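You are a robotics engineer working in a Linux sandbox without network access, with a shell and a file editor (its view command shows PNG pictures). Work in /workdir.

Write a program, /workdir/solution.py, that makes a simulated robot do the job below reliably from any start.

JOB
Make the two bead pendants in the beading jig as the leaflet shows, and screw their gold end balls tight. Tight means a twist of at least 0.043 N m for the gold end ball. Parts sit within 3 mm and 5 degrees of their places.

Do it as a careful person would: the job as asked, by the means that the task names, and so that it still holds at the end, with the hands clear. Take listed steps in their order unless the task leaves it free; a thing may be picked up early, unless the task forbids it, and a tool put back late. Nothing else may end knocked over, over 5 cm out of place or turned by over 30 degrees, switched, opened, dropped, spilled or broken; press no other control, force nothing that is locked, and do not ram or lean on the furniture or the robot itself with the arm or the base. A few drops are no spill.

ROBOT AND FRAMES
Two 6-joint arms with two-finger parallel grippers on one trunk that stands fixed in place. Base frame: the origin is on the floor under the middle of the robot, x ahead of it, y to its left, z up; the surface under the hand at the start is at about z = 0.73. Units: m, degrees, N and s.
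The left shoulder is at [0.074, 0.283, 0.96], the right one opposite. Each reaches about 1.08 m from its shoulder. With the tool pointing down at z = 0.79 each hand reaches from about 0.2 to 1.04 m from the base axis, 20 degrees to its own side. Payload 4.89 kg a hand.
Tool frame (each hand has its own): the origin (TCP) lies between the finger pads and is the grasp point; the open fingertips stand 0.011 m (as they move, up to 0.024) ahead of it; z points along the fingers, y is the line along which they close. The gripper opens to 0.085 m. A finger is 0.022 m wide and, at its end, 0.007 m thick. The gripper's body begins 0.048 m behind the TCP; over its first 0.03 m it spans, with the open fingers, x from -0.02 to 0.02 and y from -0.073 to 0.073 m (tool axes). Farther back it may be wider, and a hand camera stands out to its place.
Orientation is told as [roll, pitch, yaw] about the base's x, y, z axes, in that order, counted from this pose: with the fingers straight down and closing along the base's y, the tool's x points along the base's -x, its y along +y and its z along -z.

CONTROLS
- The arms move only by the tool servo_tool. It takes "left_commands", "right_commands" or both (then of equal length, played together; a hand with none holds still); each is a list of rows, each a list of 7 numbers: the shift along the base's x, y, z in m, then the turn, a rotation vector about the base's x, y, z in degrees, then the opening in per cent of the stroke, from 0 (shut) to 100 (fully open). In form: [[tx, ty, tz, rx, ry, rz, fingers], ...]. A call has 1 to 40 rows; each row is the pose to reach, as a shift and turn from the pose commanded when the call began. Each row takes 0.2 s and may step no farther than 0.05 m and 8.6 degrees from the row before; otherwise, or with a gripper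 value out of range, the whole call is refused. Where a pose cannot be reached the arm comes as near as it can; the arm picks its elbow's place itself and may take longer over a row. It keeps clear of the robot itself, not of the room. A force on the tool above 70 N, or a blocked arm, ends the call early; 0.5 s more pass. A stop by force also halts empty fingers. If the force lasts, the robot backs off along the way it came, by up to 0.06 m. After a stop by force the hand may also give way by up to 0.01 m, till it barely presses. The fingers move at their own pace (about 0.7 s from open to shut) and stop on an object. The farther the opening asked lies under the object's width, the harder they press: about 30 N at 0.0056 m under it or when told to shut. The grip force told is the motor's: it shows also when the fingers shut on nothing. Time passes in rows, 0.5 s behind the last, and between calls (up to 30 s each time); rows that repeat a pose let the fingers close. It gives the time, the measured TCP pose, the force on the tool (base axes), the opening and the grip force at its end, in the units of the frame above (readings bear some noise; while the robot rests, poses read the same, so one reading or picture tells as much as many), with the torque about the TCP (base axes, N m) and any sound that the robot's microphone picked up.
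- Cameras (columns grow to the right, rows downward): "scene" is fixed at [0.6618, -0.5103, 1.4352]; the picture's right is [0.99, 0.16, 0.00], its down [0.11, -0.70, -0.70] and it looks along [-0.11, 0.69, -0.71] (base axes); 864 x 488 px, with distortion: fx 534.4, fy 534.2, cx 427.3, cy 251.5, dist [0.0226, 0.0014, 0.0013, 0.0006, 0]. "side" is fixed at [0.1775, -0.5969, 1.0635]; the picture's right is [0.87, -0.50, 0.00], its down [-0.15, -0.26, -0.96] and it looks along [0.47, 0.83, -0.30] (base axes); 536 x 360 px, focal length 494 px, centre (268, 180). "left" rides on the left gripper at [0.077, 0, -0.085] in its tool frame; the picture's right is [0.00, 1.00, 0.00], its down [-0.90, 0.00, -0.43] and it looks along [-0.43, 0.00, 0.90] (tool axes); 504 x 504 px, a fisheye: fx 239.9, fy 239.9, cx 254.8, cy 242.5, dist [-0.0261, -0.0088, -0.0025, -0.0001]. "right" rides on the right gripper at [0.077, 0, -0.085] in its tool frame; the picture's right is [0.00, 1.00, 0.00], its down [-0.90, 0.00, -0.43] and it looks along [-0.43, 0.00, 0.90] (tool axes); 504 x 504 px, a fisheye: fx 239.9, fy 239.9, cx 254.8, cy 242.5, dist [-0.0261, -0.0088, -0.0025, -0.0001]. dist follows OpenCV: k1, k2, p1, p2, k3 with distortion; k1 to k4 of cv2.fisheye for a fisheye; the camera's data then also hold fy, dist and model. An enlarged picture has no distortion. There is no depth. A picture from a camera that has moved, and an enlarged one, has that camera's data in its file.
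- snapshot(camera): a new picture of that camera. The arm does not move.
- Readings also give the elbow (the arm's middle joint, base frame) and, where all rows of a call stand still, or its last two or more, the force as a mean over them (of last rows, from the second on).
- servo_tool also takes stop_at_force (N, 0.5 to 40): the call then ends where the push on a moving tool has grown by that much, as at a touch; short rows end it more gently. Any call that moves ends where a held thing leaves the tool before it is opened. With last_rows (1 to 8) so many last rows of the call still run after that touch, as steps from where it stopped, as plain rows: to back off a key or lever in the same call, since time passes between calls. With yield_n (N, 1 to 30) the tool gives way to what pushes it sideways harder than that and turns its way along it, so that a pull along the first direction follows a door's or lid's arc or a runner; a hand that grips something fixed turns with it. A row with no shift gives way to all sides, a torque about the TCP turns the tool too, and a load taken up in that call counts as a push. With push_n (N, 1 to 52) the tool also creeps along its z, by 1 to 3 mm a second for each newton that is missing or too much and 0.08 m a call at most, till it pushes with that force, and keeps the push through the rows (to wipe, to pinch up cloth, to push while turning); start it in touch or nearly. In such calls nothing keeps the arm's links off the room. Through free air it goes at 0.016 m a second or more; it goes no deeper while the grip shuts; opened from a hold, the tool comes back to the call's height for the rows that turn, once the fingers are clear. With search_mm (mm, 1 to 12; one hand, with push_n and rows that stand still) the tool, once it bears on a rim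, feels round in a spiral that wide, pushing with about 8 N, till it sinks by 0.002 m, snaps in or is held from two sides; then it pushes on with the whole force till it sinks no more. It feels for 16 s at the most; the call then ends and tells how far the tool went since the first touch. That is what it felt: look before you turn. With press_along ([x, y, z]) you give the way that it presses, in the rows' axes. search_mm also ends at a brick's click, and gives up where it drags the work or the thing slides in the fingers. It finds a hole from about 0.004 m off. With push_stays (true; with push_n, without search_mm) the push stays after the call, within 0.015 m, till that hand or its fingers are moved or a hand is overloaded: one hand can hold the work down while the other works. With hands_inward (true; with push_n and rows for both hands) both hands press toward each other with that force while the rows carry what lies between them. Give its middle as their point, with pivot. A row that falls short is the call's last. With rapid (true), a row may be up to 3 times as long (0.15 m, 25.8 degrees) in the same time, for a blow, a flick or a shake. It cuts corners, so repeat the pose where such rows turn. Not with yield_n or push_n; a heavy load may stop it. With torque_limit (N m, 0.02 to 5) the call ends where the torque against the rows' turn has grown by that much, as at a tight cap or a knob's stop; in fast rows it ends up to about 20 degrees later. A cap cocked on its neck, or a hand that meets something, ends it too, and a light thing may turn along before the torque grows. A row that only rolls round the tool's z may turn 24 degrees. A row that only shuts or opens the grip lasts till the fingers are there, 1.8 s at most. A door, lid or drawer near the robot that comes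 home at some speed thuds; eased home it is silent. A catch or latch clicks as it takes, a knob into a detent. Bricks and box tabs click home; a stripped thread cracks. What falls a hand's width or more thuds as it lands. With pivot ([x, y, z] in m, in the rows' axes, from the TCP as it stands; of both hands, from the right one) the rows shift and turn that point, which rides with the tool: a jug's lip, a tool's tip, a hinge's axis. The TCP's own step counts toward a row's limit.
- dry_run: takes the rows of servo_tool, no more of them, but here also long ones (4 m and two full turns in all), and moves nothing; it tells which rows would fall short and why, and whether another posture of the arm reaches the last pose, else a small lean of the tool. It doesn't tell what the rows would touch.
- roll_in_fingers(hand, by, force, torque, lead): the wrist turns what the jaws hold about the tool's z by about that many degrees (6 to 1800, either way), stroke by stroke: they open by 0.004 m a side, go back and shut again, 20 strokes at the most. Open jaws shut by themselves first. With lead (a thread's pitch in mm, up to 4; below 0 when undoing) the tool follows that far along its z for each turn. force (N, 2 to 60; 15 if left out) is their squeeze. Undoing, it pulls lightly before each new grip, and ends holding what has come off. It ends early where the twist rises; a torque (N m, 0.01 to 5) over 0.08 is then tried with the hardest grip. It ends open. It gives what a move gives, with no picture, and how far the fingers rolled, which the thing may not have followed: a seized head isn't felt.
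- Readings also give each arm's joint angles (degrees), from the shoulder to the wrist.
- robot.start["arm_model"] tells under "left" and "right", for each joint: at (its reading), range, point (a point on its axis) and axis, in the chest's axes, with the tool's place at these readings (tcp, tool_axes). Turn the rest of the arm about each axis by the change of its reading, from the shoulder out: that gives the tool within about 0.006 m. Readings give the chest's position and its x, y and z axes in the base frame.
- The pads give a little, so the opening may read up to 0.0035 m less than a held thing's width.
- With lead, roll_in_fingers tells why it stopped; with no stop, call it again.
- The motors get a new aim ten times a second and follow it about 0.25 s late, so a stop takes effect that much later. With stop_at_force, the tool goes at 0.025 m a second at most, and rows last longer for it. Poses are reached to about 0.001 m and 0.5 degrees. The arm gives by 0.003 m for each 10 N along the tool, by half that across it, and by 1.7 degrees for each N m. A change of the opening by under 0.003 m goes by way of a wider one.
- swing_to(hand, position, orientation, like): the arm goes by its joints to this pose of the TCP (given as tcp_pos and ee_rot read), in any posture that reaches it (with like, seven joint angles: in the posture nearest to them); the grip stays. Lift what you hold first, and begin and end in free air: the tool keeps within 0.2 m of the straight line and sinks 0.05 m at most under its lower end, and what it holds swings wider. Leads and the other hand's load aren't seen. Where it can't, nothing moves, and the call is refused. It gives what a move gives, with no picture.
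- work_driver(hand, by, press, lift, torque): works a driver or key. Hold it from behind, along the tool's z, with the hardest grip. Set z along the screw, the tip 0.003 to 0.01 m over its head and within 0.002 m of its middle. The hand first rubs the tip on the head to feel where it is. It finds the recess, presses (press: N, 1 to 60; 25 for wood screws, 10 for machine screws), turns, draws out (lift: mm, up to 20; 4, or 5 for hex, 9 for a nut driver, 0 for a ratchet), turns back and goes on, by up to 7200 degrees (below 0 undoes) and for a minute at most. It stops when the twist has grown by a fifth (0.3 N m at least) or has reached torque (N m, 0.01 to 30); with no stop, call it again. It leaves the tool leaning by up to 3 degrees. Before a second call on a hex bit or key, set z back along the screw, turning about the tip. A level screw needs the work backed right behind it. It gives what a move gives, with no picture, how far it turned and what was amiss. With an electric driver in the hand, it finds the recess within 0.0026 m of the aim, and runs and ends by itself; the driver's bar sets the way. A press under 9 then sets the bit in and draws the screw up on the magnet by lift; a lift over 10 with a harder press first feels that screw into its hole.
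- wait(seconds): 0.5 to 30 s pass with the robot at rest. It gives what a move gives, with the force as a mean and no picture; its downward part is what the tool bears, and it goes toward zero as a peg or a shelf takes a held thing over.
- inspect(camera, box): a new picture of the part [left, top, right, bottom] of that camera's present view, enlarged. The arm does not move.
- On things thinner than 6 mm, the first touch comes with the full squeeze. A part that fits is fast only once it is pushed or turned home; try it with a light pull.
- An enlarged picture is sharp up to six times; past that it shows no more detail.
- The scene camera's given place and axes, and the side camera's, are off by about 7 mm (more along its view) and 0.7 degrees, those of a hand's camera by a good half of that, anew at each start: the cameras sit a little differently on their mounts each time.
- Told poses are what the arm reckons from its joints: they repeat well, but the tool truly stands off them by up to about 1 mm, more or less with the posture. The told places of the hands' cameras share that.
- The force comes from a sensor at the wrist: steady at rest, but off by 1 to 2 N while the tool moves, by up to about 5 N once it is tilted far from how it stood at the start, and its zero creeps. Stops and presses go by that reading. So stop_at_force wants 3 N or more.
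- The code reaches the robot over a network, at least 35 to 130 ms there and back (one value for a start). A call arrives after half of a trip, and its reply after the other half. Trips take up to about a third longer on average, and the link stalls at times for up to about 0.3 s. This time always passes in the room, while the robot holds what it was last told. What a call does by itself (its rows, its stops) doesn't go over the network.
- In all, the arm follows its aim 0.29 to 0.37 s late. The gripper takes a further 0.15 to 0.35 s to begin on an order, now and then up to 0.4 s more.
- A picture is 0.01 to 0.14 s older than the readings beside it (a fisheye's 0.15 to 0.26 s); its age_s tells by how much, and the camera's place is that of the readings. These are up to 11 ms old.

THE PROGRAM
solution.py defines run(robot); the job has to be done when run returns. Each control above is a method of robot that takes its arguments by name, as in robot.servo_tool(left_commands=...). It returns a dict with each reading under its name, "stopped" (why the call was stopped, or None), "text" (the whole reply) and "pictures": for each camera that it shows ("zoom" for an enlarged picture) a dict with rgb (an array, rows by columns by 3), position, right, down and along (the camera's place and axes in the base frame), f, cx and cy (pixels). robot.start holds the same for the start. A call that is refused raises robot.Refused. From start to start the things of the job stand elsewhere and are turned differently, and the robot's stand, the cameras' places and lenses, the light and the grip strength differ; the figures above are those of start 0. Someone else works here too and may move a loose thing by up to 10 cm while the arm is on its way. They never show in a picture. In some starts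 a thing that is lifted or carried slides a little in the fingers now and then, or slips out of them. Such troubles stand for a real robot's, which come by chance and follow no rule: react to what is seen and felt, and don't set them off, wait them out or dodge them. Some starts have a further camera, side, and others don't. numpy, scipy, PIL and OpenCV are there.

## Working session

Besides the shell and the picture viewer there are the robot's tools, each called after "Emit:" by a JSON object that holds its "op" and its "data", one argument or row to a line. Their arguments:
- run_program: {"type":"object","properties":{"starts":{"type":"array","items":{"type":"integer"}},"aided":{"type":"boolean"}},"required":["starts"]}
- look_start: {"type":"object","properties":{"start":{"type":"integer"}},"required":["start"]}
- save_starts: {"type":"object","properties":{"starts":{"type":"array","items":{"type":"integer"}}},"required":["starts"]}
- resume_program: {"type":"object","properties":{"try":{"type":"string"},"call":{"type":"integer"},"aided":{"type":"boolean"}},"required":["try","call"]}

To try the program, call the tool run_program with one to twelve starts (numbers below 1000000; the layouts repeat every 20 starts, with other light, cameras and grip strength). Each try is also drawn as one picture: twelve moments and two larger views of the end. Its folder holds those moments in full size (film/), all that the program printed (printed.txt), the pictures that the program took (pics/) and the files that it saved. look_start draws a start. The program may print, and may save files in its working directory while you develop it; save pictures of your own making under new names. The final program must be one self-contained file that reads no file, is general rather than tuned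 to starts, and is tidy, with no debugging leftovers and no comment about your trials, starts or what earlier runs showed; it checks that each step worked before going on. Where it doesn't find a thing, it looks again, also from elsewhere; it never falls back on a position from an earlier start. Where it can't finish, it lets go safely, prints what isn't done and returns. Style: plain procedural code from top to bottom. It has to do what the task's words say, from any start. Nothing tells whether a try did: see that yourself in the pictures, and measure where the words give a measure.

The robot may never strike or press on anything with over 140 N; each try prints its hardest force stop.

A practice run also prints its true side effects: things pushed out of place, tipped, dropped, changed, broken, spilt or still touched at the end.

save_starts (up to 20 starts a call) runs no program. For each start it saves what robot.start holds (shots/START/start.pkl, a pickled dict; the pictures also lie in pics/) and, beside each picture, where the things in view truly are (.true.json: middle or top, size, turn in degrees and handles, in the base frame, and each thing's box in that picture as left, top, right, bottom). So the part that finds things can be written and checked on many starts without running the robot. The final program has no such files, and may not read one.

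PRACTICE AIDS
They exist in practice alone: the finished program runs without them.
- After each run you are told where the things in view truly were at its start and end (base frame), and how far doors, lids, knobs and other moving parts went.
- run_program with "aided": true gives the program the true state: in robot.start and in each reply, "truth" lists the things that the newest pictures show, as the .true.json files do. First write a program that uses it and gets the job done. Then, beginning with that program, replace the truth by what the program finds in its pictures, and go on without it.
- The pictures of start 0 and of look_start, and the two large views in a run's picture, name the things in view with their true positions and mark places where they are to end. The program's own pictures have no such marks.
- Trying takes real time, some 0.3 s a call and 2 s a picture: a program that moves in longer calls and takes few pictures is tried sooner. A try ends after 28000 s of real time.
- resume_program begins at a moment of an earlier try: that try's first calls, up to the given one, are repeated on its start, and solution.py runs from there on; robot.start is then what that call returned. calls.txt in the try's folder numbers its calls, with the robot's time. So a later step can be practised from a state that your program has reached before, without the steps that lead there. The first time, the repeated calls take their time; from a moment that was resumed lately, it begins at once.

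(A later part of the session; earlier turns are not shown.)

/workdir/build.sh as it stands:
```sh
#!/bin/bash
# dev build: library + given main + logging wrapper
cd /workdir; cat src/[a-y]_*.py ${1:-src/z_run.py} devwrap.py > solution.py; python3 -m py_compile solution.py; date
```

```bash
cd /workdir && cat src/i_place.py src/z_run.py devwrap.py sl.py
```

```text
# ---------------------------------------------------------------- putting in place

def carry(robot, hand, kind, seat, point, yaw, over=TRAVEL):
    """Bring the held part to the point; give its seat in the tool as seen there, or None if it has slid or gone."""
    angles = (0, 0, yaw)
    if not holds(hand, kind) or go(robot, hand, point - tool_axes(angles) @ seat, angles, over=over):
        print("LOST", kind, gap(hand), tcp(hand))  # dev
        return None
    seen = look_in_hand(robot, hand, kind, seat)
    if seen is None or any(np.abs(seen - seat)[:2] > [0.0014, 0.003]) or not holds(hand, kind):
        print("SLID", kind, seen)  # dev
        return None
    seen[0] = (seen[0] + seat[0]) / 2        # one view can't tell a slide across the fingers from one along them
    return seen


def put_down(robot, hand, seat, part):
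    """Set what the hand holds back where it stood."""
    kind = part["kind"]
    angles = (0, 0, part["yaw"] if kind == "bar" else free_yaw(hand, part))
    place = part["centre"] - tool_axes(angles) @ seat
    go(robot, hand, place + 0.06 * UP, angles, over=BAR_TRAVEL if kind == "bar" else TRAVEL)
    lower(robot, hand, place - 0.001 * UP, step=0.003)
    let_go(robot, hand, kind)
    remember(part)


def let_go(robot, hand, kind):
    grip(robot, hand, opening_for(kind))
    move(robot, hand, at_height(aim[hand][0], max(TRAVEL, aim[hand][0][2])), rest=1)


def set_bar(robot, hand, seat, side):
    """Stand the held bar in its slot, eye first; turn it bit by bit where the eye doesn't go in."""
    home = at_height(slot_of(hand, side), JIG_TOP + FLANGE)
    if carry(robot, hand, "bar", seat, home + 0.055 * UP, jig[hand][2], BAR_TRAVEL) is None:
        return False
    if lower(robot, hand, aim[hand][0] - (0.049 - EYE) * UP):
        return False
    tries = [(0, 0)] + [(0, way * turn) for turn in range(7, 92, 7) for way in (-1, 1)]
    for dx, turn in tries[:11] + [(0.0012, 0), (-0.0012, 0)] + tries[11:]:
        yaw = jig[hand][2] + turn
        now = carry(robot, hand, "bar", seat, home + (EYE + 0.006) * UP, yaw, 0)
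        if now is None:
            return False
        place = home - tool_axes((0, 0, yaw)) @ (now + [dx, 0, 0])
        move(robot, hand, place + (EYE + 0.003) * UP)
        lower(robot, hand, place - 0.003 * UP, step=0.002)
        print("  bar stop", turn, (tcp(hand) - place) * 1000, reading[hand + "_contact_force"])  # dev
        if tcp(hand)[2] < place[2] + 0.004:
            let_go(robot, hand, "bar")
            return True
        move(robot, hand, place + (EYE + 0.006) * UP)
    return False


def over_rod(robot, hand, kind, seat, side, nudge=(0, 0)):
    """Hold the bead just above the rod's tip: the TCP's place at which its underside is level with the tip."""
    tip = at_height(slot_of(hand, side), ROD_TOP + BEADS[kind][1] / 2)
    now = carry(robot, hand, kind, seat, tip + 0.010 * UP, jig[hand][2])
    if now is None:
        return None
    place = tip - tool_axes((0, 0, jig[hand][2])) @ (now + [*nudge, 0])
    move(robot, hand, place + 0.004 * UP)
    return place


def home_of(hand, side, kind):
    """Where the next part of that pendant belongs: a bead's middle, or the upper face of a bar's flange."""
    if kind == "gold":
        return at_height(slot_of(hand, side), ROD_TOP + 0.002)
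    below = sum(BEADS[k][1] for k in pendant.get(side, [])[1:])
    return at_height(slot_of(hand, side), JIG_TOP + FLANGE + (0 if kind == "bar" else below + BEADS[kind][1] / 2))


def thread_bead(robot, hand, seat, side, kind):
    """Slide the held bead down the rod; tell whether it came to rest on the ones before."""
    fall = ROD_TOP + BEADS[kind][1] / 2 - home_of(hand, side, kind)[2]
    for nudge in [(0, 0), (0, 0), (0.0015, 0), (-0.0015, 0), (0, 0.0015), (0, -0.0015)]:
        place = over_rod(robot, hand, kind, seat, side, nudge)
        if place is None:
            return False
        rest = place - fall * UP
        if lower(robot, hand, place - min(0.008, fall - 0.002) * UP, step=0.002):
            print("MISSED", (tcp(hand) - place) * 1000, reading[hand + "_contact_force"])  # dev
            continue
        if not lower(robot, hand, rest + 0.002 * UP, force=8):
            lower(robot, hand, rest - 0.003 * UP, 0.0015, 4)
        print("  bead stop", (tcp(hand) - rest) * 1000, reading[hand + "_contact_force"], gap(hand))  # dev
        rested = holds(hand, kind) and abs(tcp(hand)[2] - rest[2]) < 0.003
        let_go(robot, hand, kind)
        return rested
    return False


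def twist(robot, hand):
    """The torque against tightening that the wrist feels at rest."""
    return np.mean([note(robot.wait(seconds=0.5))[hand + "_torque"][2] for _ in range(4)])


def wind(robot, hand, axis, seat, by, sink=0.0, step=22, **options):
    """Turn the grip about the upright axis through that place, sinking on the way."""
    start, yaw = aim[hand][0][2], aim[hand][1][2]
    poses = []
    for share in np.linspace(0, 1, int(abs(by) / step) + 2)[1:]:
        angles = (0, 0, yaw + share * by)
        poses.append((at_height(axis - (tool_axes(angles) @ seat)[:2], start - share * sink), angles, aim[hand][2]))
    return play(robot, hand, poses, **options)


def tighten(robot, hand, axis, seat, zero):
    """Turn on in small steps, feeling the twist after each; tell whether the ball got tight."""
    for step in range(40):
        wind(robot, hand, axis, seat, -3)
        felt = twist(robot, hand) - zero
        print("    more", round(felt, 3), reading[hand + "_ee_rot"], reading[hand + "_contact_force"])  # dev
        if felt >= TIGHT:
            return True
        if step >= 14 and felt < 0.025:
            break
    return False


def screw_ball(robot, hand, seat, side):
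    """Screw the held ball on, stroke by stroke; tell whether it got tight."""
    swing = 310
    axis = slot_of(hand, side)
    place = over_rod(robot, hand, "gold", seat, side)
    if place is None or not lower(robot, hand, place - 0.005 * UP, step=0.001, force=4) or not holds(hand, "gold"):
        print("NO TOUCH")  # dev
        return False
    wrist = reading[hand + "_joint angles"][-1] * (1 if hand == "left" else -1)
    first = aim[hand][1][2] - wrist + swing / 2      # the strokes lie in the middle of the wrist's range
    seat = at_height(axis - place[:2], 0) @ tool_axes(aim[hand][1])
    print("  ball touch", (tcp(hand) - place) * 1000, reading[hand + "_contact_force"], first, seat * 1000)  # dev
    turns, seated, tight, zero = 0.0, False, False, 0.0
    for _ in range(24):
        began = aim[hand][1][2]
        if seated:
            seated, tight = False, tighten(robot, hand, axis, seat, zero)
        else:                    # a stop in the first turns is the sensor's noise, not the ball's seat
            by = first - swing - began
            seated = wind(robot, hand, axis, seat, by, -LEAD * by / 360, 10, torque_limit=0.05) and turns > 4
        turns += (began - aim[hand][1][2]) / 360
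        print("  stroke", round(turns, 2), reading[hand + "_torque"], tcp(hand), reading[hand + "_contact_force"], gap(hand))  # dev
        if tight or turns > 12:
            break
        grip(robot, hand, opening_for("gold") - 0.004)
        seat = seat * [0, 1, 0]
        wind(robot, hand, axis, seat, first - aim[hand][1][2])
        zero = twist(robot, hand) if seated else 0.0
        grip(robot, hand, 0)
        if not holds(hand, "gold"):
            print("BALL GONE")  # dev
            break
    let_go(robot, hand, "gold")
    return tight


def in_place(robot, hand, side, kind, felt):
    """Look whether the part sits on its pendant; a faint match will do where the hand felt it go home."""
    home = home_of(hand, side, kind)
    if not felt:
        go(robot, hand, at_height(home, TRAVEL), (0, 0, jig[hand][2]), opening_for(kind))
    view = look_at(robot, hand, home, 0.03)
    score, centre = match_flange(view, home, 0.002) if kind == "bar" else match_bead(view, kind, home, 0.002)
    dbg("placed", kind=kind, home=home); print("  in place", kind, felt, score, (centre - home) * 1000)  # dev
    return score > (0.25 if felt else 0.36) and apart(centre, home) < (0.004 if felt else 0.002)


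def add_part(robot, side, kind):
    """Fetch a part and put it in its place; begin anew if it slides in the fingers or gets away."""
    for attempt in range(8):
        hand, part = stand_over(robot, kind)
        held = pick_up(robot, hand, part)
        if held is None:
            if attempt:
                astray.add(kind)
            look_again(robot, kind, part["centre"])
            continue
        seat, part = held
        try:
            if kind == "bar":
                felt = set_bar(robot, hand, seat, side)
            elif kind == "gold":
                felt = screw_ball(robot, hand, seat, side)
            else:
                felt = thread_bead(robot, hand, seat, side, kind)
        except robot.Refused:
            felt = False
        where = tcp(hand)
        if not felt:
            astray.add(kind)
        if holds(hand, kind):
            put_down(robot, hand, seat, part)
        elif not in_place(robot, hand, side, kind, felt):
            look_around(robot, where, 2 * (kind == "bar"))
            print("TRUTH", [(t["name"], t["centre"], t["tilt"]) for t in robot.truth if kind in t["name"]])  # dev
        elif kind == "gold" and not felt:
            raise RuntimeError("the gold end ball would not get tight")
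        else:
            pendant.setdefault(side, []).append(kind)
            return
    raise RuntimeError("the %s could not be put in place" % called(kind))


# ---------------------------------------------------------------- the job

def run(robot):
    note(robot.start)
    for memory in (jig, block, loose, astray, pendant):
        memory.clear()
    for hand in HANDS:
        aim[hand] = [tcp(hand), np.array(reading[hand + "_ee_rot"], float), gap(hand)]
        picture, axes = robot.start["pictures"][hand], tool_axes(reading[hand + "_ee_rot"])
        lens[hand] = dict(picture, position=in_tool(hand, picture["position"]),
                          **{k: picture[k] @ axes for k in ("right", "down", "along")})
        mount[hand] = np.zeros(6)
    steps = list(STEPS)
    try:
        for hand in HANDS:
            calibrate(robot, take_turn(robot, hand))
            if not jig:
                raise RuntimeError("the beading jig was not found")
        search(robot, [kind for _, kind in steps], least=4)
        while steps:
            print("STEP", steps[0])  # dev
            add_part(robot, *steps[0])
            steps.pop(0)
        print("Both pendants are made and their end balls are tight.")
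    except (RuntimeError, robot.Refused) as trouble:
        print("Stopped: %s. Not done: %s." % (trouble, ", ".join("%s (%s)" % (called(k), s) for s, k in steps)))
    for hand in HANDS:
        park(robot, hand)


# ---- development only
import pickle as _pk, builtins as _bi, traceback as _tb, time as _time
np.set_printoptions(precision=4, suppress=True, linewidth=200)
_LOG = []
_T = [0.0]
def print(*a, **k):
    with open('log.txt', 'a') as f: _bi.print('[%d %.0f]' % (len(_LOG), _T[0]), *a, **k, file=f)
def dbg(tag, **k):
    _LOG[-1].setdefault('dbg', []).append((tag, k))
class _Wrap:
    def __init__(s, r): s.truth = []; s._r = r; s.start = r.start; s.Refused = r.Refused
    def __getattr__(s, name):
        def call(**kw):
            r = getattr(s._r, name)(**kw)
            _T[0] = r.get('time_s', _T[0])
            if r.get('truth') is not None: s.truth = r['truth']
            _LOG.append(dict(name=name, kw=kw, reading=dict(reading), lens={h: l['position'] for h, l in lens.items()}, mount={h: m.copy() for h, m in mount.items()},
                             reply={k: v for k, v in r.items() if k != 'pictures'},
                             cams={c: {k: v for k, v in p.items() if k != 'rgb'} for c, p in r.get('pictures', {}).items()}))
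            odd = [x for x in r.get('text', '').split('\n') if x and not x.startswith(('left', 'right', 'chest', 'time_s', 'head')) and name in ('servo_tool', 'wait')]
            if odd:
                h = 'left' if 'left_commands' in kw else 'right'
                print('   *', h, r.get(h + '_tcp_pos'), r.get(h + '_finger_gap'), r.get(h + '_contact_force'), ' | '.join(x[:110] for x in odd))
            return r
        return call
_run = run
def run(robot):
    try: _run(_Wrap(robot))
    except Exception: print(_tb.format_exc()); _bi.print(_tb.format_exc()[-600:])
    finally: _pk.dump(_LOG, open('calls.pkl', 'wb'))
def true_in_hand(robot, hand, near=None):
    T = getattr(robot, 'truth', None)
    if not T: return ''
    T = [t for t in T if t['name'][-4:] in ('bead', 'ball', ' bar')]
    if not T: return ''
    if near is not None:
        t = min(T, key=lambda t: apart(t['centre'], near)); return 'TRUE %s %s tilt %s yaw %s' % (t['name'][:6], t['centre'], t['tilt'], t['yaw'])
    t = min(T, key=lambda t: np.linalg.norm(t['centre'] - in_room(hand, np.array([0, 0, 0.02]))))
    return 'TRUE %s %s tilt %s yaw %s' % (t['name'][:6], np.round(in_tool(hand, np.array(t['centre'])) * 1000, 1), t.get('tilt'), t.get('yaw'))
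import sys,re
for run in sys.argv[2:]:
    print('==',run)
    for l in open(f'/workdir/runs/{run}/log.txt'):
        if re.search(sys.argv[1],l):
            l=re.sub(r'np\.float\d+\(([^)]*)\)',r'\1',l.rstrip())
            l=re.sub(r'(-?\d+\.\d{3})\d+',r'\1',l); l=re.sub(r'seat \[[^\]]*\]','',l); l=re.sub(r' +',' ',l)
            print(l[:200])
```

```bash
cd /workdir && ./build.sh tmp/z_drop.py && ls runs | tail -5
```

```text
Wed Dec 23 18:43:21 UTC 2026
022_start74
023_start60
023_start61
023_start62
023_start63
```

Emit:
{"op": "run_program", "data": {
  "starts": [60,61,62,63],
  "aided": true
}}

```text
start 60: the program ran to its end; ended at 1806 s after 1454 calls; force stops 0; side effects: none; picture: runs/024_start60/film.png
truly, at the start (base frame, m): pendant bar middle [0.568, 0.293, 0.783], turned -68.0 degrees; silver spacer bead middle [0.476, -0.187, 0.735], turned -58.0 degrees; teal barrel bead middle [0.503, 0.104, 0.737], turned -83.0 degrees; cream round bead middle [0.685, -0.174, 0.739], turned -122.0 degrees; teal barrel bead middle [0.741, -0.01, 0.737], turned 67.0 degrees; silver spacer bead middle [0.525, -0.137, 0.735], turned -70.0 degrees; pendant bar middle [0.586, 0.248, 0.783], turned -68.0 degrees; black drum bead middle [0.549, -0.068, 0.736], turned -148.0 degrees; orange round bead middle [0.707, 0.177, 0.738], turned -69.0 degrees; red melon bead middle [0.66, 0.317, 0.739], turned 92.0 degrees; blue barrel bead middle [0.67, -0.044, 0.739], turned 106.0 degrees; gold end ball middle [0.549, 0.119, 0.737], turned -76.0 degrees; gold end ball middle [0.453, -0.105, 0.737], turned 60.0 degrees; findings block middle [0.577, 0.27, 0.741], turned -68.0 degrees; green round bead middle [0.613, -0.099, 0.738],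 turned -90.0 degrees; copper sheet middle [0.568, -0.283, 0.747], turned -90.0 degrees
truly, at the end (base frame, m): pendant bar middle [0.638, 0.061, 0.79], turned -94.0 degrees; silver spacer bead middle [0.638, 0.132, 0.824], turned -161.0 degrees; teal barrel bead middle [0.638, 0.133, 0.812], turned -37.0 degrees; cream round bead middle [0.639, 0.132, 0.796], turned -162.0 degrees; teal barrel bead middle [0.638, 0.132, 0.78], turned 64.0 degrees; silver spacer bead middle [0.638, 0.132, 0.768], turned -68.0 degrees; pendant bar middle [0.638, 0.132, 0.79], turned -94.0 degrees; black drum bead middle [0.638, 0.061, 0.769], turned 152.0 degrees; orange round bead middle [0.638, 0.061, 0.784], turned 56.0 degrees; red melon bead middle [0.458, 0.236, 0.741], turned 82.0 degrees; blue barrel bead middle [0.644, 0.043, 0.769], turned 94.0 degrees; gold end ball middle [0.638, 0.132, 0.837], turned -69.0 degrees; gold end ball middle [0.638, 0.061, 0.837], turned -157.0 degrees; brass thumb nut middle [0.543, -0.463, 0.738], turned -90.0 degrees; findings block middle [0.577, 0.27, 0.741], turned -68.0 degrees; copper sheet middle [0.568, -0.284, 0.747], turned -90.0 degrees

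start 61: the program ran to its end; ended at 2133 s after 1381 calls; force stops 0; side effects: none; picture: runs/024_start61/film.png
truly, at the start (base frame, m): pendant bar middle [0.684, 0.339, 0.783], turned -103.0 degrees; silver spacer bead middle [0.555, 0.05, 0.735], turned 33.0 degrees; teal barrel bead middle [0.631, 0.219, 0.737], turned 61.0 degrees; cream round bead middle [0.538, -0.03, 0.739], turned -143.0 degrees; teal barrel bead middle [0.403, 0.234, 0.737], turned -13.0 degrees; silver spacer bead middle [0.506, 0.059, 0.735], turned -74.0 degrees; pendant bar middle [0.673, 0.292, 0.783], turned -103.0 degrees; black drum bead middle [0.567, -0.179, 0.736], turned -130.0 degrees; orange round bead middle [0.513, 0.016, 0.738], turned 10.0 degrees; red melon bead middle [0.479, -0.038, 0.739], turned -165.0 degrees; blue barrel bead middle [0.639, -0.158, 0.739], turned -127.0 degrees; gold end ball middle [0.614, -0.037, 0.737], turned -92.0 degrees; gold end ball middle [0.592, 0.153, 0.737], turned -88.0 degrees; findings block middle [0.678, 0.315, 0.741], turned -103.0 degrees; bead pattern card middle [0.838, 0.482, 0.856], turned -99.0 degrees; green round bead middle [0.613, -0.099, 0.738], turned -90.0 degrees
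truly, at the end (base frame, m): pendant bar middle [0.638, 0.132, 0.79], turned -94.0 degrees; silver spacer bead middle [0.638, 0.132, 0.768], turned 65.0 degrees; teal barrel bead middle [0.639, 0.132, 0.78], turned 87.0 degrees; cream round bead middle [0.638, 0.133, 0.796], turned -161.0 degrees; teal barrel bead middle [0.638, 0.132, 0.812], turned -135.0 degrees; silver spacer bead middle [0.638, 0.132, 0.824], turned -93.0 degrees; pendant bar middle [0.638, 0.06, 0.79], turned -94.0 degrees; black drum bead middle [0.638, 0.061, 0.769], turned -118.0 degrees; orange round bead middle [0.401, 0.277, 0.739], turned -180.0 degrees; red melon bead middle [0.638, 0.061, 0.785], turned -162.0 degrees; blue barrel bead middle [0.456, -0.003, 0.738], turned 89.0 degrees; gold end ball middle [0.638, 0.06, 0.837], turned 154.0 degrees; gold end ball middle [0.638, 0.132, 0.837], turned -101.0 degrees; brass thumb nut middle [0.543, -0.463, 0.738], turned -90.0 degrees; copper sheet middle [0.568, -0.283, 0.747], turned -90.0 degrees; purple barrel bead middle [0.529, 0.173, 0.737], turned -114.0 degrees

start 62: the program ran to its end; ended at 2392 s after 2473 calls; force stops 0; side effects: pendant bead on the floor; picture: runs/024_start62/film.png
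truly, at the start (base frame, m): pendant bar middle [0.776, 0.302, 0.783], turned -82.0 degrees; silver spacer bead middle [0.489, -0.085, 0.735], turned -52.0 degrees; teal barrel bead middle [0.72, 0.38, 0.737], turned 96.0 degrees; cream round bead middle [0.636, -0.044, 0.739], turned 50.0 degrees; teal barrel bead middle [0.633, 0.347, 0.737], turned 31.0 degrees; silver spacer bead middle [0.576, 0.014, 0.735], turned -19.0 degrees; pendant bar middle [0.783, 0.255, 0.783], turned -82.0 degrees; black drum bead middle [0.651, 0.247, 0.736], turned 138.0 degrees; orange round bead middle [0.821, 0.139, 0.738], turned -120.0 degrees; red melon bead middle [0.704, 0.267, 0.739], turned -91.0 degrees; blue barrel bead middle [0.752, -0.021, 0.739], turned -138.0 degrees; gold end ball middle [0.806, 0.058, 0.737], turned -77.0 degrees; gold end ball middle [0.632, 0.107, 0.737], turned -93.0 degrees; green round bead middle [0.713, -0.099, 0.738], turned -90.0 degrees; copper sheet middle [0.668, -0.283, 0.747], turned -90.0 degrees; purple barrel bead middle [0.643, 0.168, 0.737], turned -90.0 degrees
truly, at the end (base frame, m): pendant bar middle [0.738, 0.133, 0.79], turned -94.0 degrees; silver spacer bead middle [0.738, 0.133, 0.824], turned 17.0 degrees; teal barrel bead middle [0.738, 0.133, 0.78], turned 107.0 degrees; cream round bead middle [0.738, 0.133, 0.796], turned 51.0 degrees; teal barrel bead middle [0.738, 0.132, 0.812], turned 7.0 degrees; silver spacer bead middle [0.738, 0.133, 0.768], turned -23.0 degrees; pendant bar middle [0.738, 0.061, 0.79], turned -94.0 degrees; black drum bead middle [0.732, 0.077, 0.766], turned 143.0 degrees; orange round bead middle [0.738, 0.06, 0.771], turned 58.0 degrees; red melon bead middle [-0.084, 0.275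, 0.011], turned 175.0 degrees; blue barrel bead middle [0.79, 0.062, 0.738], turned -13.0 degrees; gold end ball middle [0.738, 0.133, 0.837], turned -72.0 degrees; gold end ball middle [0.738, 0.061, 0.837], turned -20.0 degrees; brass thumb nut middle [0.643, -0.463, 0.738], turned -90.0 degrees; copper sheet middle [0.668, -0.283, 0.747], turned -90.0 degrees; purple barrel bead middle [0.643, 0.168, 0.737], turned -90.0 degrees

start 63: the program ran to its end; ended at 1620 s after 1093 calls; force stops 0; side effects: none; picture: runs/024_start63/film.png
truly, at the start (base frame, m): pendant bar middle [0.558, 0.267, 0.783], turned -55.0 degrees; silver spacer bead middle [0.572, 0.093, 0.735], turned -90.0 degrees; teal barrel bead middle [0.737, 0.329, 0.737], turned -88.0 degrees; cream round bead middle [0.726, 0.188, 0.739], turned 136.0 degrees; teal barrel bead middle [0.58, 0.015, 0.737], turned -141.0 degrees; silver spacer bead middle [0.531, -0.046, 0.735], turned -142.0 degrees; pendant bar middle [0.585, 0.228, 0.783], turned -55.0 degrees; black drum bead middle [0.547, -0.105, 0.736], turned -28.0 degrees; orange round bead middle [0.481, 0.239, 0.738], turned -25.0 degrees; red melon bead middle [0.719, 0.113, 0.739], turned -22.0 degrees; blue barrel bead middle [0.439, -0.067, 0.739], turned 159.0 degrees; gold end ball middle [0.511, 0.045, 0.737], turned 112.0 degrees; gold end ball middle [0.691, -0.011, 0.737], turned -127.0 degrees; bead pattern card middle [0.809, 0.474, 0.856], turned -74.0 degrees; green round bead middle [0.613, -0.099, 0.738], turned -90.0 degrees; findings block middle [0.571, 0.247, 0.741], turned -55.0 degrees
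truly, at the end (base frame, m): pendant bar middle [0.638, 0.06, 0.79], turned -94.0 degrees; silver spacer bead middle [0.638, 0.132, 0.768], turned -115.0 degrees; teal barrel bead middle [0.638, 0.132, 0.78], turned -64.0 degrees; cream round bead middle [0.638, 0.133, 0.796], turned 156.0 degrees; teal barrel bead middle [0.638, 0.132, 0.812], turned -158.0 degrees; silver spacer bead middle [0.638, 0.132, 0.824], turned 120.0 degrees; pendant bar middle [0.638, 0.132, 0.79], turned -94.0 degrees; black drum bead middle [0.638, 0.061, 0.769], turned -15.0 degrees; orange round bead middle [0.638, 0.061, 0.784], turned 153.0 degrees; red melon bead middle [0.766, 0.117, 0.741], turned 42.0 degrees; blue barrel bead middle [0.638, 0.06, 0.801], turned 108.0 degrees; gold end ball middle [0.638, 0.132, 0.837], turned 114.0 degrees; gold end ball middle [0.638, 0.06, 0.837], turned 71.0 degrees; brass thumb nut middle [0.543, -0.463, 0.738], turned -90.0 degrees; findings block middle [0.571, 0.247, 0.741], turned -55.0 degrees; copper sheet middle [0.568, -0.283, 0.747], turned -90.0 degrees
```

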